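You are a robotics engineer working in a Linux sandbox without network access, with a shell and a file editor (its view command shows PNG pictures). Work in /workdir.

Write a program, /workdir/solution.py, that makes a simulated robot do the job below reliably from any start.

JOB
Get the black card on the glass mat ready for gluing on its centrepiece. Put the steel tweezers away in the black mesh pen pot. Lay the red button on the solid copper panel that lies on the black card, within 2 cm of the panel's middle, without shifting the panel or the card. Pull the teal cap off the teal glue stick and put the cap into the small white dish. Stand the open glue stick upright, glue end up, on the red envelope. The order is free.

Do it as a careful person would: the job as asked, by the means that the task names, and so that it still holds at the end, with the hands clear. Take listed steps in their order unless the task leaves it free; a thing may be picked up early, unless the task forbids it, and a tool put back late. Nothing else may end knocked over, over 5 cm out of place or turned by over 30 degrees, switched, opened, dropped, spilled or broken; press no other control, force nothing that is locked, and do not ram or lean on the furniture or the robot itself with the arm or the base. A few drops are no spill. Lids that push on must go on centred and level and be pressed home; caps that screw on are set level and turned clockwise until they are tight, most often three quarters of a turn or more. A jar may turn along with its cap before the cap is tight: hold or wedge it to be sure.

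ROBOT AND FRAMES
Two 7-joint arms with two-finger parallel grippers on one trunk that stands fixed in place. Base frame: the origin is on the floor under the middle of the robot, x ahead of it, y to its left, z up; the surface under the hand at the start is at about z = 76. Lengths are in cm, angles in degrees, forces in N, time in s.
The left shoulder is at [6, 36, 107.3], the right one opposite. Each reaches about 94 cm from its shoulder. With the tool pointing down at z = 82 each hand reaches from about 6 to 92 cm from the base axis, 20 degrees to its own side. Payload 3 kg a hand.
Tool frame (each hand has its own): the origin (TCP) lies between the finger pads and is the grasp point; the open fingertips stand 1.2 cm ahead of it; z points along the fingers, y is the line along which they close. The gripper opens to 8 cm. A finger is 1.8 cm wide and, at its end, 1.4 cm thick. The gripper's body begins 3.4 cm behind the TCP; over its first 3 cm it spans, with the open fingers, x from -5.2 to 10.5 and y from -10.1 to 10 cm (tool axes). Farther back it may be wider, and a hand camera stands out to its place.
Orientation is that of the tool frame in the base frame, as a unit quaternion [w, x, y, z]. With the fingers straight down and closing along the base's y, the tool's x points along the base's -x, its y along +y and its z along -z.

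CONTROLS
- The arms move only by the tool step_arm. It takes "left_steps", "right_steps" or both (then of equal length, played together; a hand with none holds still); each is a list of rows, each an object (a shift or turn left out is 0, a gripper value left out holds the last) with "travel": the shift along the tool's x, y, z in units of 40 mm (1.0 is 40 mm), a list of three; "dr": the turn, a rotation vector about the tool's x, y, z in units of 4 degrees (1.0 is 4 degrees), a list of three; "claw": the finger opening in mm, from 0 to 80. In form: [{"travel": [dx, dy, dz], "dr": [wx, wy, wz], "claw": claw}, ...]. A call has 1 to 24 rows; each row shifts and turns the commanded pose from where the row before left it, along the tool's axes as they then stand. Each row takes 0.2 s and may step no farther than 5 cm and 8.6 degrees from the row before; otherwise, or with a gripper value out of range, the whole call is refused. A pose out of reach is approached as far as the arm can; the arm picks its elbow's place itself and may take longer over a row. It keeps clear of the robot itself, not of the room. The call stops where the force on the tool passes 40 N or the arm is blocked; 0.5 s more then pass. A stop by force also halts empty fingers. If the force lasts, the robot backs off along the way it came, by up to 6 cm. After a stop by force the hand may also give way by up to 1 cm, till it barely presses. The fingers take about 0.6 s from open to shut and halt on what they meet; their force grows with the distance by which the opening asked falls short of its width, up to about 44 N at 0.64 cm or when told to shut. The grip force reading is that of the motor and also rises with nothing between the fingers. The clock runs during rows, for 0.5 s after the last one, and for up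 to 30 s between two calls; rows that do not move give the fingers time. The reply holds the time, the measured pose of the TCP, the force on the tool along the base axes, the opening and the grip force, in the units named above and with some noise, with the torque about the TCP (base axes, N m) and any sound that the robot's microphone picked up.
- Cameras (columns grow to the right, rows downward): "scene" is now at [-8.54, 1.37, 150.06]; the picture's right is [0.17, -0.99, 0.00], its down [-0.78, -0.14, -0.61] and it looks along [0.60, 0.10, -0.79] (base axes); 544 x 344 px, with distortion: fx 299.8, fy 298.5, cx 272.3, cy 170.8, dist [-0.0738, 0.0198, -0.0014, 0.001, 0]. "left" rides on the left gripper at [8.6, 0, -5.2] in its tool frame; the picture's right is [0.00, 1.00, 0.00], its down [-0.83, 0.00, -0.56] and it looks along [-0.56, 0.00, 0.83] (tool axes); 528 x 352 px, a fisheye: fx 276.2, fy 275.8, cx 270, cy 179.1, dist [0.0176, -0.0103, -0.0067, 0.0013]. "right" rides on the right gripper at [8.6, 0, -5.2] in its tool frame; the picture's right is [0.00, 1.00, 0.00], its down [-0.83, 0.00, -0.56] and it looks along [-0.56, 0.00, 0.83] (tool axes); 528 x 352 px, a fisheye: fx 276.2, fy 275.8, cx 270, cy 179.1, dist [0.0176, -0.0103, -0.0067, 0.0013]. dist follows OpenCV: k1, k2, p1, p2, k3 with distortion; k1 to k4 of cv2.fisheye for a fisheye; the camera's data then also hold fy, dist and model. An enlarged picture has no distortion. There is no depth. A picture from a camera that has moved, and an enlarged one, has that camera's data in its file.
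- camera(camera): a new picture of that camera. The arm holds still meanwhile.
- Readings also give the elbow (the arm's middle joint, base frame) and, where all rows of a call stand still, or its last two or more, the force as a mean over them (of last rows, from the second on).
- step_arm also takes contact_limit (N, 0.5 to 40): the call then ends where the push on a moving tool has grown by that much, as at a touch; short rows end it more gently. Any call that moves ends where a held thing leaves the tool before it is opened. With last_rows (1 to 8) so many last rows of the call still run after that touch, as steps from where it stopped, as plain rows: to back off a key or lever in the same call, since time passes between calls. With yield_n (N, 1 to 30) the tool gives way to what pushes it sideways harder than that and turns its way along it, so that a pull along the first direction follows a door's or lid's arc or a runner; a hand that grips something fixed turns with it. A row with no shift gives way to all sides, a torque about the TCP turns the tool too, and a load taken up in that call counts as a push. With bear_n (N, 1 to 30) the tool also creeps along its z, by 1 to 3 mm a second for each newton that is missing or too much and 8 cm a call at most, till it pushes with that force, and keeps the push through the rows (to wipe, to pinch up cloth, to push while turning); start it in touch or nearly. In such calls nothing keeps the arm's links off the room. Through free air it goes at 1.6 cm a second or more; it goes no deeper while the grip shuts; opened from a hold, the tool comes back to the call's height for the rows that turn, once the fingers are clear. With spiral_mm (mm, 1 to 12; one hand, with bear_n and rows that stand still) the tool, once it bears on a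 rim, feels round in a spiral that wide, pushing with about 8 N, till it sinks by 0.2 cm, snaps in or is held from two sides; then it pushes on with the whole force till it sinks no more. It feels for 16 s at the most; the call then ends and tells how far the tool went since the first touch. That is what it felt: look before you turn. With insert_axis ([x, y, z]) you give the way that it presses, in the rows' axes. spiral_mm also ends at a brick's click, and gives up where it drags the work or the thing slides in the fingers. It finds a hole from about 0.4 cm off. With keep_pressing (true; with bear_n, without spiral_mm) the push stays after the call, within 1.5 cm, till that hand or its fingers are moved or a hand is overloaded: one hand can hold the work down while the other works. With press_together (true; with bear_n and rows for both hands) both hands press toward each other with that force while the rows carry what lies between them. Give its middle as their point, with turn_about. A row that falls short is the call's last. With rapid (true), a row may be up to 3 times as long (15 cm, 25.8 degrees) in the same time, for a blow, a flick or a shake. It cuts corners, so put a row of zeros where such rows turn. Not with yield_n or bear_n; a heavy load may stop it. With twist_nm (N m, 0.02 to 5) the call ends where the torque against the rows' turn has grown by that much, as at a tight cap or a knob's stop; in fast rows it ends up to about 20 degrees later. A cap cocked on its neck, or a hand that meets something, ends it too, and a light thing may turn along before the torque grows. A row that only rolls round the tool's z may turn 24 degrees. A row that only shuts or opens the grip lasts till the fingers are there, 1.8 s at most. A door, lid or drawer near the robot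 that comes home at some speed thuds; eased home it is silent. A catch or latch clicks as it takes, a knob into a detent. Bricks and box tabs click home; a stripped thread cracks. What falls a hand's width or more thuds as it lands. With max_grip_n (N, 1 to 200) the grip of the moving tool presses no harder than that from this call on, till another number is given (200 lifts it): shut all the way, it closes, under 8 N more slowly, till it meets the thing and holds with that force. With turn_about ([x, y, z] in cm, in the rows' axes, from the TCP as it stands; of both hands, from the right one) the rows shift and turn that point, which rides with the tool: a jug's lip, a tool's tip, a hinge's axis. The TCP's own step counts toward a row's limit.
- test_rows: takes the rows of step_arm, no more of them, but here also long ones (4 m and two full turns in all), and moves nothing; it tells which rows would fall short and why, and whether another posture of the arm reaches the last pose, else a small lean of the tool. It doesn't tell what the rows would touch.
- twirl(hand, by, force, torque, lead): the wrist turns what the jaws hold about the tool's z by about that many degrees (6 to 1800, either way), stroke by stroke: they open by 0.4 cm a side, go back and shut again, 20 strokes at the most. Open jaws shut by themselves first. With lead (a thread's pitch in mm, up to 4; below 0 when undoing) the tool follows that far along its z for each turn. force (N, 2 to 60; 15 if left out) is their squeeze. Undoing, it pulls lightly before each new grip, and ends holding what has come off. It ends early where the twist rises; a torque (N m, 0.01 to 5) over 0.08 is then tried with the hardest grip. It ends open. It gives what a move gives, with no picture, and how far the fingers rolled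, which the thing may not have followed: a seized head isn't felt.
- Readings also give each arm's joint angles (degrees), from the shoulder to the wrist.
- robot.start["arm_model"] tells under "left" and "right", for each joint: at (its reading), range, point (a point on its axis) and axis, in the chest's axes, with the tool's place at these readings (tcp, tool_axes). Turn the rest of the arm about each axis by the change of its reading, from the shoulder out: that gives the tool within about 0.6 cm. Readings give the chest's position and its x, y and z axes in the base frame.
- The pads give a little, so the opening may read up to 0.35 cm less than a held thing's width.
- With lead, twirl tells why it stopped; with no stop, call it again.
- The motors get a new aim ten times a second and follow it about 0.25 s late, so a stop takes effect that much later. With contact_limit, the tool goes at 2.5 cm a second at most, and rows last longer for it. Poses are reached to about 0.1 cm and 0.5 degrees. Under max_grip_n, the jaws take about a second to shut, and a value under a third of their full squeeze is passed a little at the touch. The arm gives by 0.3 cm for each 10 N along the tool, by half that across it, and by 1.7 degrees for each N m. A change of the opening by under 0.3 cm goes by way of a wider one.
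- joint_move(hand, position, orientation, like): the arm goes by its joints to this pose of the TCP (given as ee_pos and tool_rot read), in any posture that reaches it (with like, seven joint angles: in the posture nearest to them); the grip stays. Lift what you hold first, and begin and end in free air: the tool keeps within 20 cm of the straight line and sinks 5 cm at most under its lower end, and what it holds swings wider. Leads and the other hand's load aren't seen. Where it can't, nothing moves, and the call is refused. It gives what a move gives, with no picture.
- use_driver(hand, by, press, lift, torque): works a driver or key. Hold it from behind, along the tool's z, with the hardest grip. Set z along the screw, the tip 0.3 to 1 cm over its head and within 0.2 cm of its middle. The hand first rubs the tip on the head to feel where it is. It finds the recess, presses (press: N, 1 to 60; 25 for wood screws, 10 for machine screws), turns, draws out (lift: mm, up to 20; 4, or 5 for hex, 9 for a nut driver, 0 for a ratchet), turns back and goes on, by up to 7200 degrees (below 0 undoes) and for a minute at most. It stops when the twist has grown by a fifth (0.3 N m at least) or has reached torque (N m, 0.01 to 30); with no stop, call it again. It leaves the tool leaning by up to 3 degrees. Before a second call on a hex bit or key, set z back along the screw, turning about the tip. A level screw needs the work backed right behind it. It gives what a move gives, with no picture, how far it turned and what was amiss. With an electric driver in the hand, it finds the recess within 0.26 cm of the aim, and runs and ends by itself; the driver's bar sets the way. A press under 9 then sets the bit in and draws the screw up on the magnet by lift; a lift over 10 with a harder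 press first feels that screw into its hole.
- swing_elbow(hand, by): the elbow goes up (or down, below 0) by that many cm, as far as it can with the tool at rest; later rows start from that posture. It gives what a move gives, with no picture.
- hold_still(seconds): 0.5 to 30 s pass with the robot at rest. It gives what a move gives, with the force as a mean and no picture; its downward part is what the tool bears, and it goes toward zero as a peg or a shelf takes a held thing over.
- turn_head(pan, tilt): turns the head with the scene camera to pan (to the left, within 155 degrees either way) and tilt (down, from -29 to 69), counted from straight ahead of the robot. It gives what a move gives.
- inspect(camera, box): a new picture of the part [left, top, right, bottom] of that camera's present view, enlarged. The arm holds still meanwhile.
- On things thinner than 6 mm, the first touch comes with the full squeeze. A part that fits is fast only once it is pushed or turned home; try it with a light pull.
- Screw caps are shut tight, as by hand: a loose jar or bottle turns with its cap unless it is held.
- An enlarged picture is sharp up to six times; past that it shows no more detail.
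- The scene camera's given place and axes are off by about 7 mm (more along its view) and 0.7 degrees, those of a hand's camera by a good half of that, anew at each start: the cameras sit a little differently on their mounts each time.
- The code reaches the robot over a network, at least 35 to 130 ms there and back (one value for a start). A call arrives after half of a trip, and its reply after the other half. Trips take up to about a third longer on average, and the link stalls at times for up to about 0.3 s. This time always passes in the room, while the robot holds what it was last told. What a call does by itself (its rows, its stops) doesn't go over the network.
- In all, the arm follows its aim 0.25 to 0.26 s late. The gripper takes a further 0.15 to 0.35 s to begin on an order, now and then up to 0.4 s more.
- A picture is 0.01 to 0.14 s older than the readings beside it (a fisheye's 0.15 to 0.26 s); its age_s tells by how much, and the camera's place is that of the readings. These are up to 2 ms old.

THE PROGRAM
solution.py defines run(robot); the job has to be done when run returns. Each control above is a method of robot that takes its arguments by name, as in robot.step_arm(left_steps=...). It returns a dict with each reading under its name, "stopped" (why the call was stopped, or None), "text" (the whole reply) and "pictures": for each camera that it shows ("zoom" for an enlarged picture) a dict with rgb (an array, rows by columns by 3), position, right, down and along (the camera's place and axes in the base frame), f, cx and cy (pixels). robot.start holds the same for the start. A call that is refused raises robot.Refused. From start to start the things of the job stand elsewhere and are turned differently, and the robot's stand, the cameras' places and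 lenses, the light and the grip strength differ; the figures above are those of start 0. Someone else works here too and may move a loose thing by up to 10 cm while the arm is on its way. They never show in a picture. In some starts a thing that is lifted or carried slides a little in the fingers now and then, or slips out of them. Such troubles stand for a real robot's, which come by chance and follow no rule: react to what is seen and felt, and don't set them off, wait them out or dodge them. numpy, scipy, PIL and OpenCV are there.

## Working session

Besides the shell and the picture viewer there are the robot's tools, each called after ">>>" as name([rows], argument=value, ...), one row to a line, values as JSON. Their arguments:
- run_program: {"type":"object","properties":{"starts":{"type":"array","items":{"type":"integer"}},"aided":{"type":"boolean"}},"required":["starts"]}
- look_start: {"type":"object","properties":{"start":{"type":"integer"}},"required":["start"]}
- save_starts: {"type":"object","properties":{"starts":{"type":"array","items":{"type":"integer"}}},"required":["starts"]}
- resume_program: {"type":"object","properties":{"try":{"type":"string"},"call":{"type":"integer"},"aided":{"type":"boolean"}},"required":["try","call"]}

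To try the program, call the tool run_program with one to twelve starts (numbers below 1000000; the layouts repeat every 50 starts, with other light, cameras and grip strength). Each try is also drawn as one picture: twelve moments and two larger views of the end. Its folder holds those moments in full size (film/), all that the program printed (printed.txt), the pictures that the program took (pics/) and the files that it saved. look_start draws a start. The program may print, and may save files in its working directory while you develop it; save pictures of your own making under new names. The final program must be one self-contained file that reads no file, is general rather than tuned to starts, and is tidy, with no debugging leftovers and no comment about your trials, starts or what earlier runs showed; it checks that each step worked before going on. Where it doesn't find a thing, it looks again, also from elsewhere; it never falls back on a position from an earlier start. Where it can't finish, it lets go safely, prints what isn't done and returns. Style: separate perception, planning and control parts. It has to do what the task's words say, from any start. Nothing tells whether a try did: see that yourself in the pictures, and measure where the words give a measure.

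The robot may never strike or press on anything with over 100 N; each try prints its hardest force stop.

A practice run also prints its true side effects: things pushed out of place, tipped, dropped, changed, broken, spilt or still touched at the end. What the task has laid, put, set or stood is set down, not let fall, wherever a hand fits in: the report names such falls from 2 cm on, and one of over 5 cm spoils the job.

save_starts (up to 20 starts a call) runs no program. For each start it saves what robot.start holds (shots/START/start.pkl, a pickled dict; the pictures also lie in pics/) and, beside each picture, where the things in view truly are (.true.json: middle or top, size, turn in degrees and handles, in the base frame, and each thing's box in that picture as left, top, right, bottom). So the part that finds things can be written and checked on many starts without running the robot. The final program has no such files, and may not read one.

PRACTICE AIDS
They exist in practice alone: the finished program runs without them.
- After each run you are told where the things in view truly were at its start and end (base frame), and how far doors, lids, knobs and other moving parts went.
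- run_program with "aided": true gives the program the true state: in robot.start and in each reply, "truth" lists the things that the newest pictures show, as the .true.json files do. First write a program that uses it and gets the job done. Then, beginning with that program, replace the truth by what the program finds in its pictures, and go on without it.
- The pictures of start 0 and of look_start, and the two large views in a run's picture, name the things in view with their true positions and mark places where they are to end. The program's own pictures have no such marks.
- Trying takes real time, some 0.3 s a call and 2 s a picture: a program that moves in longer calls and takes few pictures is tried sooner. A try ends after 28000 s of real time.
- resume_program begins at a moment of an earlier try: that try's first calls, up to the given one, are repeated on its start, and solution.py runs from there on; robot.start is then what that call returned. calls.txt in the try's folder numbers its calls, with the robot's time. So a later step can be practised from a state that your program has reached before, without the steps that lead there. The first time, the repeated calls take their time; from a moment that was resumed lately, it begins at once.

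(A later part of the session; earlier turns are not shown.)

```bash
cd /workdir && cat src/b2_search.py src/b3_shapes.py
```

```text
# ---- Fitting shapes to pictures -------------------------------------------------------

@dataclass
class Shape:
    """What a thing looks like, in its own frame."""
    hull: np.ndarray      # points whose convex hull is its outline
    colour: str           # that tells its inside from the outside along the outline
    patches: list         # (colour, points, weight); a weight below 0 means that the colour does not belong there
    spacing: float        # of the places at which a search tries it
    enough: float         # the likeness at which it counts as found
    yaws: range = (0,)    # in which a search tries it
    rest: np.ndarray = field(default_factory=lambda: np.eye(4))  # its pose on a surface, first patch over the origin
    least_seen: float = 0.4  # the share of it that has to be in view
    crispness: float = 0.5   # the share of its likeness that rests on its outline

    @property
    def middle(self):
        return self.hull.mean(0)

    @property
    def reach(self):
        return np.linalg.norm(self.hull - self.middle, axis=1).max()


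def level_grid(area, spacing, height):
    x0, x1, y0, y1 = area
    xs, ys = np.meshgrid(np.arange(x0, x1, spacing), np.arange(y0, y1, spacing))
    return np.stack([xs, ys, np.full(xs.shape, height)], -1)


def outline(shape, pose, view, count=48):
    """Points along the outline that a view sees, and their outward directions, in the shape's frame."""
    eye = carry(inverse(pose), view.eye[None])[0]
    axes = frame(eye, shape.middle - eye, np.array([0.8, 0.5, 0.33]))[:3, :3]
    local = (shape.hull - eye) @ axes
    flat = local[:, :2] / np.maximum(local[:, 2:], 0.5)
    corners = cv2.convexHull(flat.astype(np.float32), returnPoints=False)[:, 0]
    corners = np.r_[corners, corners[0]]
    run = np.r_[0, np.cumsum(np.linalg.norm(np.diff(flat[corners], axis=0), axis=1))]
    places = np.interp((np.arange(count) + 0.5) / count * run[-1], run, np.arange(len(run)))
    starts, ends = shape.hull[corners[places.astype(int)]], shape.hull[corners[places.astype(int) + 1]]
    points = starts + (ends - starts) * (places % 1)[:, None]
    across = unit(np.cross(ends - starts, points - eye))
    return points, across * np.sign(((points - shape.middle) * across).sum(1, keepdims=True))


def pooled(sightings, prior=0.25):
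    """The mean of what several views show, each as (values, whether seen, trust); what none shows is the prior."""
    doubt = 0.04
    total = sum(trust * (values * seen).mean(-1) for values, seen, trust in sightings)
    weight = sum(trust * seen.mean(-1) for _, seen, trust in sightings)
    return (total + doubt * prior) / (weight + doubt)


def colour_likeness(views, patches, poses, least_seen=0.5):
    """For each pose, from 0 to 1: how well the patches have their colours, if that share of them is in view."""
    likeness, shares = np.ones(len(poses)), []
    for colour, points, weight in patches:
        places = carry(poses, points)
        sightings = [view.sighting(colour, places) for view in views]
        likeness *= np.maximum(0, (weight < 0) + weight * pooled(sightings, prior=0.25 * (weight > 0)))
        shares.append(np.minimum(1, sum(seen * trust[:, None] for _, seen, trust in sightings) / 0.15).mean(1))
    return likeness ** (1 / len(patches)) * np.minimum(1, np.mean(shares, 0) / least_seen) ** 2


def edge_likeness(views, shape, poses, blur):
    """For each of some poses that lie close together, from 0 to 1: how well the outline runs along edges."""
    typical, sightings = poses[len(poses) // 2], []
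    for view in views:
        points, outward = outline(shape, typical, view)
        width = np.maximum(blur, 1.4 * view.distance(carry(typical, points)) / view.focal[0])[:, None]
        pixels = view.project(carry(poses, np.vstack([points - width * outward, points + width * outward])))
        inner, outer = np.split(np.log(view.sample(view.balanced, pixels) + 0.05), 2, axis=1)
        step = inner - outer
        step = step.mean(-1) ** 2 + 6 * step.var(-1)
        inner, outer = np.split(view.sample(view.colours[shape.colour], pixels), 2, axis=1)
        seen = np.minimum(*np.split(view.sample(view.open, pixels), 2, axis=1))
        sightings.append(((step / (step + 0.04) + inner - outer) / 2, seen, view.trust(poses[:, :3, 3])))
    return np.maximum(pooled(sightings), 0)


def refine(views, shape, pose, about, motions, first_step, stiffness=0.0):
    """The best pose nearby, and its likeness.

    motions: the ways in which it may move (shifts and turns in the frame about), each scaled to about 1 cm.
    stiffness: the likeness that a move by 1 cm has to gain.
    """
    ticks = np.array(list(itertools.product(range(-2, 3), repeat=len(motions))))
    amounts, step = np.zeros(len(motions)), first_step
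    while True:
        tried = amounts + step * ticks
        poses = about @ as_pose(tried @ motions) @ inverse(about) @ pose
        likeness = (colour_likeness(views, shape.patches, poses, shape.least_seen) ** (1 - shape.crispness)
                    * edge_likeness(views, shape, poses, 0.7 * step) ** shape.crispness)
        best = np.argmax(likeness - stiffness * np.linalg.norm(tried, axis=1))
        if step < 0.06:
            return poses[best], likeness[best]
        amounts, step = tried[best], step / 2


def level_motions(shape):
    """The ways in which a shape can move on the desk and look different."""
    return np.diag([1, 1, 0, 0, 0, 70 / shape.reach])[[0, 1, 5] if len(shape.yaws) > 1 else [0, 1]]


def distinct_best(poses, likeness, shape, count):
    """The best poses that are not near each other."""
    places, chosen = carry(poses, shape.hull), []
    while len(chosen) < count and likeness.max(initial=0) > 0.35:
        best = likeness.argmax()
        chosen.append(poses[best])
        likeness = np.where(np.abs(places - places[best]).max((1, 2)) < 0.6 + shape.reach / 4, 0, likeness)
    return chosen


def locate(views, shape, area, level, expected=None):
    """Where a shape that rests within an area fits best: (pose, likeness), or (None, 0).

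    level gives the height of the surface at points. The expected pose gets the benefit of the doubt.
    """
    grid = level_grid(area, shape.spacing, DESK)
    grid[..., 2] = level(grid)
    colour, points, _ = shape.patches[0]
    keys = grid + Z * carry(shape.rest, points)[:, 2].mean()
    shown = np.array([pooled([view.sighting(colour, row[:, None]) for view in views], prior=0.0) for row in keys])
    spots = grid[cv2.dilate(shown.astype(np.float32), np.ones((3, 3))) > 0.35]
    places = np.tile(np.eye(4), (len(spots), 1, 1))
    places[:, :3, 3] = spots
    starts = [] if expected is None else [expected]
    if len(spots):
        poses = [places @ turn(Z, yaw) @ shape.rest for yaw in shape.yaws]
        likeness = [colour_likeness(views, shape.patches, stack, shape.least_seen) for stack in poses]
        starts += distinct_best(np.concatenate(poses), np.concatenate(likeness), shape, 6)
    fits = [(0.0, None, 0.0)]
    for start in starts:
        about = shift(carry(start, shape.middle[None])[0])
        pose, likeness = refine(views, shape, start, about, level_motions(shape), max(0.4, shape.spacing / 2))
        as_expected = start is expected and apart(pose, start)[0] < 0.8
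        if carry(pose, shape.middle[None])[0, 0] > area[0]:
            fits.append((likeness + 0.025 * as_expected, pose, likeness + 0.08 * as_expected))
    return max(fits, key=lambda fit: fit[0])[1:]


# ---- What the things look like --------------------------------------------------------

def rings(*circles, count=12):
    """Points on circles about the z axis, each given as (radius, height)."""
    return np.vstack([radius * heading(np.arange(count) * 360 / count) + height * Z for radius, height in circles])


def turned_hull(*circles):
    return rings(*circles, count=40)


def border(size, outward, spacing=3.0):
    """Points all round a level rectangle, so far outside of it."""
    half = np.r_[np.divide(size, 2) + outward, 0]
    points = np.unique(box_points(-half, half + Z, spacing) * [1, 1, 0], axis=0)
    return points[np.isclose(np.abs(points), half)[:, :2].any(1)]


def rod(start, end, count):
    return np.linspace(start, end, count)


def mirrored(*points):
    return np.array([(x, side * y, z) for x, y, z in points for side in (-1, 1)])


def tweezers_shape():
    top = mirrored((-5.8, 0.06, -0.1), (-2, 0.4, 0.2), (0.6, 0.62, 0.25),
                   (3, 0.52, 0.1), (5.6, 0.42, -0.1), (6, 0.22, -0.15))
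    body = mirrored(*rod((-1, 0.25, 0.25), (3.5, 0.2, 0), 6))
    legs = np.vstack([rod((-4.8, 0, -0.1), (-2.8, 0, 0), 4), mirrored(*rod((-2.2, 0.12, 0.1), (-1, 0.2, 0.2), 2))])
    around = mirrored((-3.5, 0.9, 0), (-2, 1.2, 0), (0, 1.4, 0), (2, 1.4, 0),
                      (4, 1.2, 0), (5.5, 1.1, 0), (6.6, 0.2, -0.2))
    handle = mirrored(*rod((4.3, 0.26, 0), (5.6, 0.22, -0.1), 3))
    beside_point = mirrored(*rod((-4.6, 0.42, -0.1), (-5.8, 0.3, -0.1), 3))
    patches = [('steel', body, 1), ('steel', legs, 1), ('steel', handle, 1),
               ('steel', around, -1.3), ('steel', beside_point, -0.8)]
    return Shape(np.vstack([top, top * [1, 1, 0] - 0.2 * Z]), 'steel', patches, 0.45, 0.6, range(0, 360, 6),
                 shift(TWEEZERS_HEIGHT / 2 * Z), least_seen=0.85, crispness=0.25)


def stick_shape(capped):
    label = ('teal or label', rod(0.6 * Z, 5.6 * Z, 6), 1)
    if capped:
        hull = turned_hull((STICK_RADIUS, 0), (CAP_RADIUS, CAPPED_LENGTH))
        patches = [('teal', rings((0.7, 7.0), (0.7, 9.3), count=6), 1), label, ('teal', rings((2.3, 8.5)), -1)]
    else:
        hull = turned_hull((STICK_RADIUS, 0), (STICK_RADIUS, STICK_SHOULDER), (GLUE_RADIUS, STICK_LENGTH))
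        patches = [('teal', rings((1.05, 6.1)), 1), ('white', rings((0.5, 8.4), count=6), 1), label,
                   ('teal', rings((2.3, 5.0)), -1)]
    return Shape(hull, 'teal', patches, 0.45, 0.48, least_seen=0.85)


def lying(shape):
    """A round shape on its side."""
    key = shape.patches[0][1][:, 2].mean()
    low, high = shape.hull[:, 2].min(), shape.hull[:, 2].max()
    beyond = [('teal', rod((0, -0.6, z), (0, 0.6, z), 3), -1) for z in (low - 1.5, high + 1.5)]
    return replace(shape, patches=shape.patches + beyond, enough=max(shape.enough, 0.55), yaws=range(0, 360, 12),
                   rest=shift((-key, 0, CAP_RADIUS)) @ turn(Y, 90))


def sheet_shape(size, colour, surround, spacing, enough, rest=0.0):
    """A flat rectangle; surround is the patch just outside of it."""
    inside = np.vstack([border(size, -size[1] / 12, size[1] / 4), border(size, -size[1] / 3.5, size[1] / 4)])
    patches = [(colour, inside, 1), surround]
    return Shape(border(size, 0, 100), colour, patches, spacing, enough, range(0, 180, 10), shift(rest * Z))


SHAPES = {
    'mat': sheet_shape(MAT_SIZE, 'grey', ('grey', border(MAT_SIZE, 3.0, 8), -1), 3.0, 0.45),
    'envelope': sheet_shape(ENVELOPE_SIZE, 'red', ('red', border(ENVELOPE_SIZE, 0.9), -1.5), 1.2, 0.62),
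    'panel': sheet_shape(PANEL_SIZE, 'copper', ('black', border(PANEL_SIZE, 0.65), 1), 0.8, 0.6, rest=0.1),
    'dish': Shape(turned_hull((DISH_RADIUS, DISH_HEIGHT), (3.0, 0)), 'white',
                  [('white', rings((3.0, DISH_HEIGHT), (4.7, DISH_HEIGHT)), 1),
                   ('white', rings((6.4, DISH_HEIGHT), count=24), -0.7)], 0.8, 0.58),
    'pot': Shape(turned_hull((POT_RADIUS, POT_HEIGHT), (POT_RADIUS, POT_HEIGHT - 0.4), (POT_FOOT_RADIUS, 0)), 'black',
                 [('black', rings((1.8, POT_FLOOR), (3.1, POT_FLOOR)), 1),
                  ('black', rings((3.85, POT_HEIGHT - 0.15), count=24), 1),
                  ('black', rings((5.0, 0), count=24), -1)], 0.4, 0.5),
    'button': Shape(turned_hull((0.9, 0.08), (BUTTON_RADIUS, 0.2), (BUTTON_RADIUS, 0.3), (0.9, 0.43)), 'scarlet',
                    [('scarlet or glare', rings((0.35, BUTTON_HEIGHT), (0.8, BUTTON_HEIGHT), count=8), 1),
                     ('scarlet', rings((1.7, 0.1), count=24), -3)], 0.4, 0.62, least_seen=0.8),
    'tweezers': tweezers_shape(),
    'capped stick': stick_shape(True),
    'open stick': stick_shape(False),
    'cap': Shape(turned_hull((CAP_RADIUS, -CAP_LENGTH / 2), (CAP_RADIUS, CAP_LENGTH / 2)), 'teal',
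                 [('teal', rings((0.7, -1.1), (0.7, 1.1), count=6), 1), ('teal', rings((2.4, 0.5)), -1)], 0.5, 0.58,
                 rest=shift(CAP_LENGTH / 2 * Z), least_seen=0.8),
}

# A pen stands on the pot's floor by the wall and leans on the far side of the rim; its z points to its cap.
PEN_POSES = np.array([frame(foot, 3.02 * heading(bearing) + POT_HEIGHT * Z - foot, Z)
                      for bearing in range(0, 360, 3) for skew in range(-48, 49, 6)
                      for foot in [0.64 * Z - 2.95 * heading(bearing - skew)]])
PEN_PATCHES = [[(colour, rings(*((0.3, PEN_LENGTH - back) for back in (0.4, 1.6, 2.8, 4.0)), count=4), 1),
                ('grey', rings(*((0.25, height) for height in (2.5, 4.5, 6.5, 8.0, 9.2)), count=3), 1),
                (colour, rings((1.2, PEN_LENGTH - 1), (1.2, PEN_LENGTH - 3), count=6), -0.7)]
               for colour in ('red', 'yellow')]
```

```bash
cd /workdir && cat src/b5_eyes.py
```

```text
# ---- Finding the things ---------------------------------------------------------------

BALL = unit([d for d in itertools.product((-1, 0, 1), repeat=3) if any(d)])


def ball_bodies(balls):
    return list(balls[:, None, :3] + balls[:, None, 3:] * BALL)


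def hand_bodies(pose, gap):
    """The fingers with their links, and the front of the hand in slices, as convex bodies."""
    boxes = [((-2.1, y, -6.5), (2.1, y + 1.5, -3.5)) for y in np.arange(-10.5, 10, 1.5)] + finger_boxes(gap)
    boxes += [((-0.9, side * (gap / 2 + 1.6), -3.5), (0.9, side * (gap / 2 + 3.6), -2.0)) for side in (-1, 1)]
    return [carry(pose, np.array(list(itertools.product(*zip(low, high))))) for low, high in boxes]


def shape_of(thing, held=False):
    shape = SHAPES[thing.name if thing.name != 'stick' else 'capped stick' if thing.capped else 'open stick']
    return lying(shape) if thing.name in ('stick', 'cap') and not (thing.upright or held) else shape


def forms_of(name):
    """The ways in which a thing may be found: standing or lying, with or without its cap."""
    poses = [np.eye(4), turn(Y, 90)] if name in ('stick', 'cap') else [np.eye(4)]
    return [Thing(name, pose, capped) for pose in poses for capped in (False, True)[:1 + (name == 'stick')]]


def resting(pose, shape, level):
    """The pose nearest to this one in which the shape rests at a level."""
    swing = pose[:3, :3] @ shape.rest[:3, :3].T
    yaw = np.degrees(np.arctan2(swing[1, 0] - swing[0, 1], swing[0, 0] + swing[1, 1]))
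    rested = turn(Z, yaw if len(shape.yaws) > 1 else 0) @ shape.rest
    rested[:3, 3] = pose[0, 3], pose[1, 3], level + shape.rest[2, 3]
    return rested


def bodies_of(thing):
    """The convex bodies that a thing hides."""
    pens = [(np.array(ends)[:, None] + (PEN_RADIUS + 0.2) * BALL).reshape(-1, 3) for ends in thing.pens]
    return [carry(thing.pose, shape_of(thing).hull)] + pens


def find_pens(views, pot, before):
    """(foot, top) of each pen in the pot. They lean as they did before unless the views tell otherwise."""
    poses = shift(pot.at) @ PEN_POSES
    lines = carry(poses, rod(0 * Z, PEN_LENGTH * Z, 6))
    red, yellow = (colour_likeness(views, patches, poses) for patches in PEN_PATCHES)
    if before is not None:
        same = np.array(before.pens) + pot.at - before.at
        near = [np.abs(lines[:, [0, -1]] - pen).max((1, 2)) < 0.7 for pen in same]
        if all(likeness.max() < 0.6 or colour_likeness(views, patches[:1], poses[close]).max() > 0.55
               for likeness, patches, close in zip((red, yellow), PEN_PATCHES, near)):
            return [tuple(pen) for pen in same]
    reds, yellows = np.argsort(-red)[:150], np.argsort(-yellow)[:150]
    gaps = np.linalg.norm(lines[reds, None] - lines[yellows], axis=-1).min(-1)
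    together = red[reds, None] + yellow[yellows] - (gaps < 1.7 * PEN_RADIUS)
    i, j = np.unravel_index(together.argmax(), together.shape)
    return [tuple(lines[best, [0, -1]]) for best in (reds[i], yellows[j])]


def tell_ends_apart(views, cap, before):
    """The lying cap with its z toward its closed end. That end is lighter toward its top, the hollow one darker."""
    axis, evidence = cap.pose[:3, 2], 0.0
    if before is not None and level_distance(before.at, cap.at) < 1.5:
        evidence = before.evidence * (before.pose[:3, 2] @ axis)
    across = rod(-0.4 * np.cross(axis, Z), 0.4 * np.cross(axis, Z), 7)
    for view, way in itertools.product(views, (1, -1)):
        end = cap.at + way * axis * CAP_LENGTH / 2
        facing = way * axis @ unit(view.eye - end)
        pixels = view.project(np.array([end + across + 0.25 * Z, end + across - 0.55 * Z]))
        if facing > 0.33 and view.sample(view.open, pixels).min() > 0.5:
            upper, lower = np.median(view.sample(view.rgb, pixels).mean(-1), 1) + 1
            evidence += way * facing ** 2 * view.trust(cap.at) * np.clip(np.log(upper / lower) + 0.06, -0.3, 0.3)
    return replace(cap, pose=cap.pose @ turn(X, 180 * (evidence < 0)), evidence=abs(evidence))


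class Eyes:
    """Takes pictures with the hands' cameras and finds the things in them."""

    NEAR = 14.0   # how far a close look searches around the place where a thing was
    SIGHT = 22.0  # beyond this, a close look sees a thing at too flat an angle to tell its place

    def __init__(self, robot, arms):
        self.robot, self.arms = robot, arms
        self.cameras = {arm: Camera() for arm in arms}
        self.mat = None

    def take(self, arm):
        """A view without the robot itself in it."""
        time.sleep(0.3)  # a picture is older than the readings beside it
        view = View(self.robot.camera(camera=arm.side)['pictures'][arm.side], self.cameras[arm])
        bodies = hand_bodies(arm.pose, arm.gap)
        for other in self.arms:
            if other is not arm:
                bodies += hand_bodies(other.pose, other.gap) + ball_bodies(other.model.all_balls(other.posture))
        return view.without(bodies)

    def loads(self):
        return [body for arm in self.arms if arm.load for body in bodies_of(arm.held())]

    def level(self, points, dish=None):
        """The height of the desk, the mat or the dish's floor under points."""
        local = (points - self.mat[:3, 3]) @ self.mat[:3, :2]
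        levels = np.where((np.abs(local) < np.divide(MAT_SIZE, 2)).all(-1), MAT, DESK)
        if dish is not None:
            levels = np.where(level_distance(points, dish.at) < DISH_RADIUS - 0.5, dish.at[2] + DISH_FLOOR, levels)
        return levels

    def area(self, around=None, whole=False):
        """The middle part of the desk or its whole length, or what of it lies near a point."""
        x, y, _ = self.mat[:3, 3]
        right, left = (88, 80) if whole or around is not None else (50, 40)
        low, high = np.array([x - DESK_EDGE + 0.3, y - right]), np.array([x + 22, y + left])
        if around is not None:
            low, high = np.maximum(low, around[:2] - self.NEAR), np.minimum(high, around[:2] + self.NEAR)
        return low[0], high[0], low[1], high[1]

    def calibrate(self, views):
        """Learns the cameras' colours and mounts and the mat's place, once. Returns whether these are known."""
        if self.mat is None:
            for camera in self.cameras.values():
                balance_colours(views, camera)
            mat, likeness = locate(views, SHAPES['mat'], WORK_AREA, lambda points: MAT)
            if likeness < SHAPES['mat'].enough:
                return False
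            self.mat = mat
            align_mounts(views, list(self.cameras.values()), self.level)
            self.mat = refine(views, SHAPES['mat'], mat, mat, level_motions(SHAPES['mat']), 0.8)[0]
        return True

    def best_fit(self, views, forms, area, things, wariness=0.0):
        """The thing in whichever of its forms fits best, if any fits well enough. things: what is believed."""
        before, fits = things.get(forms[0].name), []
        dish = things.get('dish') if forms[0].name in ('cap', 'button') else None
        for form in forms:
            shape = shape_of(form)
            alike = before is not None and (before.capped, before.upright) == (form.capped, form.upright)
            expected = resting(before.pose, shape, self.level(before.at, dish)) if alike else None
            pose, likeness = locate(views, shape, area, lambda points: self.level(points, dish), expected)
            if likeness > shape.enough + wariness:
                fits.append((likeness - shape.enough, replace(form, pose=pose)))
        return max(fits, key=lambda fit: fit[0])[1] if fits else None

    def find(self, views, forms, area, believed, found, wariness=0.0):
        """One thing, or None. believed: the things as they were; found: those that these views have shown."""
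        name = forms[0].name
        before, things = believed.get(name), {**believed, **found}
        if name == 'tweezers' and before is not None and not before.upright and 'pot' in believed and 'pot' in things:
            # The mesh hides tweezers that were stood in the pot: they are there unless they lie elsewhere.
            fallen = self.best_fit(views, forms_of(name), area, things)
            return fallen or replace(before, pose=shift(things['pot'].at - believed['pot'].at) @ before.pose)
        thing = self.best_fit(views, forms, area, things, wariness)
        if thing is not None and name == 'pot':
            thing.pens = find_pens(views, thing, before)
        if thing is not None and name == 'cap' and not thing.upright:
            thing = tell_ends_apart(views, thing, before)
        return thing

    def survey(self, views, believed, held, strays, guess):
        """All the things that the views show, the tall ones first since they hide others.

        strays: the things that may have rolled to the desk's ends. With guess, a poorer fit will do;
        a close look has to bear it out before the thing is touched.
        """
        views, found = [view.without(self.loads()) for view in views], {'mat': Thing('mat', self.mat)}
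        for name in ('pot', 'stick', 'dish', 'cap', 'envelope', 'panel', 'button', 'tweezers'):
            if name in held or name == 'cap' and 'stick' in found and found['stick'].capped:
                continue
            thing = self.find(views, forms_of(name), self.area(whole=name in strays), believed, found, -0.15 * guess)
            if thing is not None:
                found[name] = thing
                if name in ('pot', 'stick', 'cap'):
                    views = [view.without(bodies_of(thing)) for view in views]
        return found

    def close_look(self, arm, name, believed):
        """The named thing, if a new picture shows it near its place, and the tall things that have been moved."""
        view, found = self.take(arm).without(self.loads()), {}
        for other in ('pot', 'stick', name):
            if other in believed:
                before = believed[other]
                thing = self.find([view], [before], self.area(before.at), believed, found)
                if thing is not None and (other == name or level_distance(thing.at, before.at) > 2.0
                                          and level_distance(thing.at, view.eye) < self.SIGHT):
                    found[other] = thing
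                view = view.without(bodies_of(found.get(other, before)))
            if other == name:
                break
        return found

    def look_at_load(self, holder, taker):
        """The stick or the tweezers as they really lie in the holder's fingers: they may have slid lengthwise."""
        views, held = [self.take(holder), self.take(taker)], holder.held()
        lengthwise = np.r_[Z if held.name == 'stick' else X, 0, 0, 0][None]
        shape = replace(shape_of(held, held=True), least_seen=0.3, crispness=0.6)
        pose, _ = refine(views, shape, held.pose, held.pose, lengthwise, 0.4, stiffness=0.03)
        if held.name == 'stick' and apart(pose, held.pose)[0] < 0.75:
            return holder.load  # the height of the grip is known better than the pictures tell it
        return replace(held, pose=inverse(holder.pose) @ pose)
```

```bash
cd /workdir && cat src/e_job.py
```

```text
# ======================================================================================
# The job
# ======================================================================================

GOALS = {'button': 'the button on the middle of the copper panel',
         'tweezers': 'the tweezers in the pen pot',
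         'stick': 'the open glue stick upright on the envelope',
         'cap': 'the cap in the dish'}
PLACES = {'button': 'panel', 'tweezers': 'pot', 'stick': 'envelope', 'cap': 'dish'}
MOST_PICKS = 7  # tries to pick one thing up
PATIENCE = 4    # setbacks in a row before a load is put aside


def has_moved(before, now):
    turned = apart(before.pose, now.pose)[1] if now.lying else 0.0
    pens = max((np.abs(np.subtract(a, b)).max() for a, b in zip(before.pens, now.pens)), default=0.0)
    return level_distance(before.at, now.at) > 1.0 or turned > (20.0 if now.name == 'cap' else 8.0) or pens > 1.5


def is_done(name, things):
    thing, place = things.get(name), things.get(PLACES[name])
    if thing is None or place is None:
        return False
    if name == 'stick':
        offset = np.abs(carry(inverse(place.pose), thing.at[None])[0, :2])
        return thing.upright and not thing.capped and (offset < np.array(ENVELOPE_SIZE) / 2 - STICK_RADIUS).all()
    tolerance = {'button': 1.5, 'tweezers': POT_RADIUS, 'cap': DISH_RADIUS - CAP_RADIUS}[name]
    return level_distance(thing.at, place.at) < tolerance


class Job:
    def __init__(self, robot):
        self.robot = robot
        readings = dict(robot.start)
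        self.left, self.right = self.arms = [Arm(robot, side, readings) for side in ('left', 'right')]
        self.eyes = Eyes(robot, self.arms)
        self.things = {}
        self.fallen = set()  # what has slipped and not been set down since
        self.setbacks = 0  # in a row
        self.dead_ends = {arm: [] for arm in self.arms}  # postures that an arm did not get to
        self.chance = np.random.default_rng(0)

    # ---- Getting an arm somewhere ----------------------------------------------------

    def other(self, arm):
        return self.left if arm is self.right else self.right

    def room(self, arm, gap=None, skip=None, into=None, mate=None, close_by=False):
        """mate: a posture of the other arm, if not its present one; close_by: the hands work together."""
        things = [thing for name, thing in self.things.items() if name != skip]
        other = self.other(arm)
        balls = other.model.all_balls(other.posture if mate is None else mate)
        return Room(things, arm.model, gap or arm.gap, arm.load, balls, not close_by, into)

    def room_alone(self, arm, **options):
        return self.room(arm, mate=self.other(arm).model.parked, **options)

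    def travel(self, arm, posture):
        """To a posture by the joints, or else straight to its pose. Returns whether there was a way."""
        route = plan_swing(self.room(arm), arm.posture, posture)
        if route is not None and all(arm.swing(via) for via in route):
            return True
        glide = plan_glide(self.room(arm), arm.posture, arm.model.poses(posture[None])[0])
        if glide is None or np.abs(glide[1] - posture).max() > 45:
            return False
        arm.move(*glide[0])
        return True

    def swing(self, arm, posture):
        """Travels to a posture; the other arm makes way if need be."""
        mate = self.other(arm)
        if not (self.travel(arm, posture) or self.travel(mate, mate.model.parked) and self.travel(arm, posture)):
            raise Setback(f'no clear way for the {arm.side} arm')

    def park(self, arm):
        """To its own side, where it is in no way and hides nothing."""
        if np.abs(arm.model.parked - arm.posture).max() > 8:
            self.swing(arm, arm.model.parked)

    def can_follow(self, room, posture, poses, tolerance=0.0):
        postures, followed = room.model.follow(posture[None], path_through(poses, piece_counts(poses))[None])
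        return followed[0] and room.slack(postures[0]).min() >= -tolerance

    def go_to(self, arm, poses, postures, room):
        """To the first of the poses, in a posture from which the rest can be followed."""
        mate = self.other(arm)
        if mate.load is None or self.room(arm).arm_slack(postures).min() < 0:
            self.park(mate)
        self.dead_ends[arm].append(postures[0])  # until the arm has got there
        gently = arm.load is not None or np.abs(postures[0] - arm.posture).max() < 25
        glide = plan_glide(self.room(arm), arm.posture, poses[0]) if gently else None
        if (glide and arm.model.strain(glide[1]) < arm.model.strain(postures[0]) + 1.0
                and self.can_follow(room, glide[1], poses)):
            arm.move(*glide[0])
        else:
            self.swing(arm, postures[0])
            if apart(arm.aim, poses[0])[0] > 0.3:
                arm.move(poses[0])
        self.dead_ends[arm].pop()

    def vary(self, arm, posture):
        """An extra cost, so that what has failed is tried in another way."""
        failures = sum(np.abs(posture - dead_end).max() < 25 for dead_end in self.dead_ends[arm])
        return 2.0 * failures + self.chance.uniform(0, 0.4 * self.setbacks)

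    def choose(self, arms, reaches, **room_options):
        """The best arm and reach, with the room that was assumed. arms gives each arm's extra cost."""
        options = []
        for arm, extra in arms.items():
            room = self.room_alone(arm, **room_options)
            rated = rate(reaches, room)[:40]
            if rated:
                in_the_way = self.room(arm).arm_slack(np.array([reach.postures[0] for reach in rated])) < 0
                for reach, crossed in zip(rated, in_the_way):
                    travel = np.abs(reach.postures[0] - arm.posture).max() / 300 + 0.5 * crossed
                    options.append((reach.cost + travel + extra + self.vary(arm, reach.postures[0]), arm, reach, room))
        if not options:
            raise Setback('no way to reach it clear of other things')
        return min(options, key=lambda option: option[0])[1:]

    def retreat(self, arm, start, length=7.0):
        arm.move(start, plan_retreat(self.room(arm), arm.posture, start, length), step=1.5)

    def back_off(self, arm, opening):
        """Lets go and takes the hand away without touching what it held."""
        arm.open(opening)
        self.retreat(arm, backed(arm.aim, 5.0))

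    # ---- Looking ---------------------------------------------------------------------

    def tour(self, arms, kind):
        """Pictures of the desk from the lookouts."""
        for arm in self.arms:
            if arm.aim[2, 3] > TRAVEL_HEIGHT + 10:
                arm.move(lifted(arm.aim, TRAVEL_HEIGHT - arm.aim[2, 3]))  # out from between the lamps
        views = []
        for arm in arms:
            self.park(self.other(arm))
            if arm.load is None:
                arm.open(8.0)
            for posture, strain in zip(*arm.model.solve(np.array(lookouts(arm.model.sign, kind)))):
                if np.isfinite(strain) and self.room(arm).slack(posture[None])[0] > 0 and self.travel(arm, posture):
                    views.append(self.eyes.take(arm))
        return views

    def survey(self):
        """Finds everything anew; for what is missing it looks from elsewhere too."""
        arms = [arm for arm in self.arms if arm.load is None] or self.arms
        held = {arm.load.name: arm.load for arm in self.arms if arm.load}
        views, missing, strays = [], set(), set()
        for effort in ('usual', 'elsewhere', 'ends', 'guess'):
            if effort == 'ends':
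                strays = missing & {'stick', 'cap', 'button'}
                if not strays:
                    continue
            if effort != 'guess':
                views += self.tour(arms, effort)
            known = self.eyes.calibrate(views)
            found = self.eyes.survey(views, self.things, held, strays, effort == 'guess') if known else {}
            missing = (set(GOALS) | set(PLACES.values())) - set(found) - set(held)
            stick = found.get('stick') or held.get('stick')
            if stick is None or stick.capped:
                missing.discard('cap')
            self.things.update(found)
            if not missing:
                break
        for name in missing:
            print(f'the {name} is nowhere to be seen')
            self.things.pop(name, None)

    def look_again(self, arm, name):
        """Updates the named thing and what stands near it; returns whether it was seen."""
        seen = self.eyes.close_look(arm, name, self.things)
        self.things.update(seen)
        return name in seen

    def home_in(self, name, arms, make_reaches, prepare=None, **room_options):
        """Goes along a reach up to its last but one pose, looking at the named thing on the way.

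        The reach follows small corrections; where the thing has been moved, it is planned anew.
        Returns the arm and the last pose.
        """
        for attempt in range(5):
            if name not in self.things:
                raise LostSight(f'the {name} has not been found')
            arm, reach, room = self.choose(arms, make_reaches(self.things[name]), **room_options)
            poses, planned, load = reach.poses, self.things[name], arm.load
            if prepare:
                prepare(arm)
            self.go_to(arm, poses, reach.postures, room)
            for stage in range(len(poses) - 1):
                seen = self.look_again(arm, name)
                if not seen and stage == 0:
                    raise LostSight(f'the {name} is not in sight')
                doubtful = not seen and attempt < 2  # if it is there each time from afar, the fingers only hide it
                now = self.things[name]
                change = now.pose @ inverse(planned.pose) if now.lying else shift(now.at - planned.at)
                slide = load.pose @ inverse(arm.load.pose) if load else np.eye(4)
                ahead = [arm.aim] + [change @ pose @ slide for pose in poses[stage + 1:]]
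                clear = self.can_follow(self.room(arm, **room_options), arm.posture, ahead, 0.3)
                if doubtful or has_moved(planned, now) or not clear:
                    print(f'things have changed on the way to the {name}; planning anew')
                    if stage:
                        arm.move(came_from)
                    break
                if len(ahead) == 2:
                    return arm, ahead[-1]
                came_from = arm.aim
                if arm.creep(ahead[1], limit=5.0):
                    arm.move(came_from)
                    raise Setback(f'touched something on the way to the {name}')
        raise Setback(f'could not get lined up with the {name}')

    # ---- Picking up and setting down -------------------------------------------------

    def trouble_ahead(self, arm, thing):
        """The cost of putting the stick or the tweezers in their place, if this arm picks them up."""
        name, place = thing.name, self.things[PLACES[thing.name]]
        if name not in ('stick', 'tweezers'):
            return 0.0
        last = self.other(arm) if name == 'tweezers' or thing.capped and thing.upright else arm
        room = self.room_alone(last, gap=WIDTH[name][1], skip=name, into=place.name)
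        rated = rate(ways_to_place(Thing(name, inverse(last_grip(name))), place), room)
        return rated[0].cost if rated else 10.0

    def kind_of_grip(self, name):
        """The opening and what makes the grips: the usual ones, or for a tight place narrower or slanted ones."""
        for wider, slant in ((0.0, False), (-0.9, False), (0.9, True)):
            opening = OPENING[name] + wider
            rooms = [self.room_alone(arm, gap=opening, skip=name, into='dish') for arm in self.arms]
            grips = partial(grips_on, opening=opening, mat=self.things['mat'], slant_in=rooms[0] if slant else None)
            if any(rate(grips(self.things[name]), room) for room in rooms):
                return opening, grips
        raise Setback(f'no room for the fingers around the {name}')

    def pick(self, name):
        arms = {arm: self.trouble_ahead(arm, self.things[name]) for arm in self.arms}
        opening, grips = self.kind_of_grip(name)
        arm, grip = self.home_in(name, arms, grips, lambda arm: arm.open(opening), gap=opening, skip=name, into='dish')
        thing = squared(self.things[name], grip)
        if name in ('button', 'tweezers'):
            in_place = not arm.creep(lifted(grip, 0.8)) and arm.feel_down(1.6) and arm.pose[2, 3] < grip[2, 3] + 0.7
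            thing = replace(thing, pose=lifted(thing.pose, arm.pose[2, 3] - grip[2, 3]))
        else:
            in_place = not arm.creep(grip)
        if not (in_place and arm.grip(thing, *WIDTH[name])):
            self.back_off(arm, opening)
            raise Setback(f'missed the {name}')
        del self.things[name]
        lift = 1.8 if name == 'stick' and thing.upright else min(HOVER[name], 7.0)  # a long fall topples the stick
        self.retreat(arm, lifted(arm.aim, 0.6), lift)
        print(f'holding the {name}')

    def set_down(self, arm, pose, above=1.9, below=1.5):
        """Lowers the load until it rests, near the expected pose, and lets go."""
        name = arm.load.name
        touched = arm.creep(lifted(pose, 0.9), limit=2.5, step=0.25) or arm.feel_down(0.9 + below)
        if not touched or arm.pose[2, 3] - pose[2, 3] > above:
            arm.move(lifted(arm.aim, 14.0 if name == 'tweezers' else 3.0), step=1.5)
            raise Setback(f'the {name} did not come to rest at the right height')
        if name == 'button':
            arm.move(lifted(arm.aim, 0.2))  # so that the opening fingers do not drag the panel
        self.things[name] = arm.held()
        self.fallen.discard(name)
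        self.back_off(arm, arm.width + RELEASE[name])
        if not self.look_again(arm, name):
            raise LostSight(f'the {name} is not where it was set down')
        print(f'set the {name} down')

    def put_in_place(self, arm):
        name = PLACES[arm.load.name]
        _, pose = self.home_in(name, {arm: 0.0}, lambda place: ways_to_place(arm.load, place),
                               gap=arm.width + RELEASE[arm.load.name], into=name)
        self.set_down(arm, pose)

    def put_aside(self, arm):
        """Sets the load down on a bare part of the desk."""
        rooms = [Room(self.things.values(), hand.model, OPENING[arm.load.name]) for hand in self.arms]
        _, reach, room = self.choose({arm: 0.0}, ways_aside(arm.load, self.things, rooms))
        self.go_to(arm, reach.poses, reach.postures, room)
        arm.creep(reach.poses[1])
        self.set_down(arm, reach.poses[2])

    # ---- Work for two hands ----------------------------------------------------------

    def meet(self, holder):
        """Brings the other hand to grip what the holder has. Returns that hand."""
        taker, name = self.other(holder), holder.load.name
        pairs = meetings(holder.load, taker.model.sign, self.things)
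        holder_room = self.room_alone(holder)
        firsts = {reach.tag: reach for reach in rate([pair[0] for pair in pairs], holder_room)}
        seconds = rate([pair[1] for pair in pairs if pair[1].tag in firsts], self.room_alone(taker, gap=OPENING[name]))
        options = [(firsts[second.tag], second) for second in seconds]
        options.sort(key=lambda pair: pair[0].cost + pair[1].cost + self.vary(holder, pair[0].postures[-1]))
        for first, second in options:
            if self.room(taker, mate=first.postures[-1], close_by=True).arm_slack(second.postures).min() >= 0:
                break
        else:
            raise Setback('no room for the hands to meet')
        self.go_to(holder, first.poses[::-1], first.postures[::-1], holder_room)
        taker.open(OPENING[name])
        far = backed(second.poses[0], 6)
        if not self.travel(taker, taker.model.converge(second.postures[:1], far[None], 6)[0][0]):
            raise Setback(f'no clear way for the {taker.side} arm')
        in_thing = inverse(first.poses[-1] @ holder.load.pose) @ second.poses[-1]
        taker.move(second.poses[0])
        holder.load = self.eyes.look_at_load(holder, taker)
        grip = holder.pose @ holder.load.pose @ in_thing
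        if taker.creep(backed(grip, 4.0)) or taker.creep(grip) or not taker.grip(holder.held(), *WIDTH[name]):
            taker.open(OPENING[name])
            taker.move(backed(taker.aim, 12.0), step=1.5)
            raise Setback(f'the {taker.side} hand did not get hold of the {name}')
        return taker

    def hand_over_tweezers(self, holder):
        self.meet(holder)
        holder.open(3.0)
        holder.move(backed(holder.aim, 9.0), step=1.5)

    def pull_cap(self, holder):
        """The other hand takes the stick's body, and the holder draws the cap off."""
        taker = self.meet(holder)
        stick, whole = taker.held(), holder.load
        cap = Thing('cap', inverse(holder.pose) @ stick.pose @ shift((STICK_SHOULDER + CAP_LENGTH / 2) * Z))
        holder.load, holder.heard, axis = None, '', stick.pose[:3, 2]
        try:
            holder.move(shift(1.0 * axis) @ holder.aim, step=0.2)
            holder.move(shift((PULL - 1.0) * axis) @ holder.aim, step=0.6)
        except Setback:
            if 'pop' not in holder.heard:
                holder.open(OPENING['stick'])
                holder.move(backed(holder.aim, 9.0), step=1.5)
                raise
        holder.move(backed(holder.aim, 6.0), step=1.5)
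        parted = 'pop' in holder.heard or holder.gripping and taker.gripping
        holder.load, taker.load.capped = cap if parted else whole, not parted
        holder.check_load()
        taker.check_load()
        print('pulled the cap off')

    # ---- The whole -------------------------------------------------------------------

    def carry_on(self, arm):
        """The next step for what this hand holds."""
        load = arm.load
        if self.setbacks >= PATIENCE + 3:
            self.let_go(arm)
        elif self.setbacks >= PATIENCE or not can_stand(load):
            self.put_aside(arm)
        elif load.name == 'tweezers' and load.pose[2, 0] > -0.8:
            self.hand_over_tweezers(arm)
        elif load.capped and inverse(load.pose)[2, 3] > STICK_SHOULDER:
            self.pull_cap(arm)
        else:
            self.put_in_place(arm)

    def wants_work(self, name):
        """Whether a thing has yet to be put in its place; what fell there by chance is set down properly."""
        if name not in self.things or PLACES[name] not in self.things:
            return False
        return not is_done(name, self.things) or name in self.fallen or self.things[name].lying

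    def note_slip(self, thing):
        """Tweezers that hung over the pot's mouth are in the pot, unless they are seen elsewhere."""
        pot = self.things.get('pot')
        if thing.name == 'tweezers' and not thing.lying and pot and level_distance(thing.at, pot.at) < POT_RADIUS:
            fall = thing.at[2] - pot.at[2] - TWEEZERS_LENGTH / 2
            self.things['tweezers'] = replace(thing, pose=lifted(thing.pose, -fall))
        elif thing.name != 'tweezers':
            self.fallen.add(thing.name)

    def let_go(self, arm):
        """The last resort: lowers the load where it is until it rests, and opens the hand."""
        arm.creep(lifted(arm.aim, DESK - arm.aim[2, 3]), limit=2.5)
        self.back_off(arm, arm.width + RELEASE[arm.load.name])

    def finish(self):
        """Empties the hands, takes them out of the way and tells how the job stands."""
        for step in (self.put_aside, self.let_go, self.park):
            for arm in self.arms:
                if arm.load or step == self.park:
                    try:
                        step(arm)
                    except Setback as setback:
                        print(f'setback: {setback}')
        for name, goal in GOALS.items():
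            print(f'{"done" if is_done(name, self.things) else "NOT done"}: {goal}')

    def work(self):
        picks = dict.fromkeys(GOALS, 0)
        stale, checked = True, False
        while self.setbacks < 3 * PATIENCE:
            holding = [arm for arm in self.arms if arm.load]
            todo = [name for name in GOALS if self.wants_work(name) and picks[name] < MOST_PICKS]
            todo.sort(key=lambda name: picks[name] // 2)  # the other steps may clear the way for one that is stuck
            try:
                for arm in holding:
                    arm.check_load()
                if stale:
                    self.survey()
                    stale, checked = False, True
                    continue
                elif holding:
                    checked = False
                    self.carry_on(max(holding, key=lambda arm: arm.load.name == 'stick'))
                elif todo:
                    self.setbacks = picks[todo[0]]
                    picks[todo[0]] += 1
                    checked = False
                    self.pick(todo[0])
                elif not checked:
                    stale = True
                else:
                    break
                self.setbacks = 0
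            except Setback as setback:
                print(f'setback: {setback}')
                self.setbacks += 1
                stale = stale or isinstance(setback, LostSight)
                if isinstance(setback, Slip):
                    self.note_slip(setback.thing)


def run(robot):
    job = Job(robot)
    job.work()
    job.finish()
```

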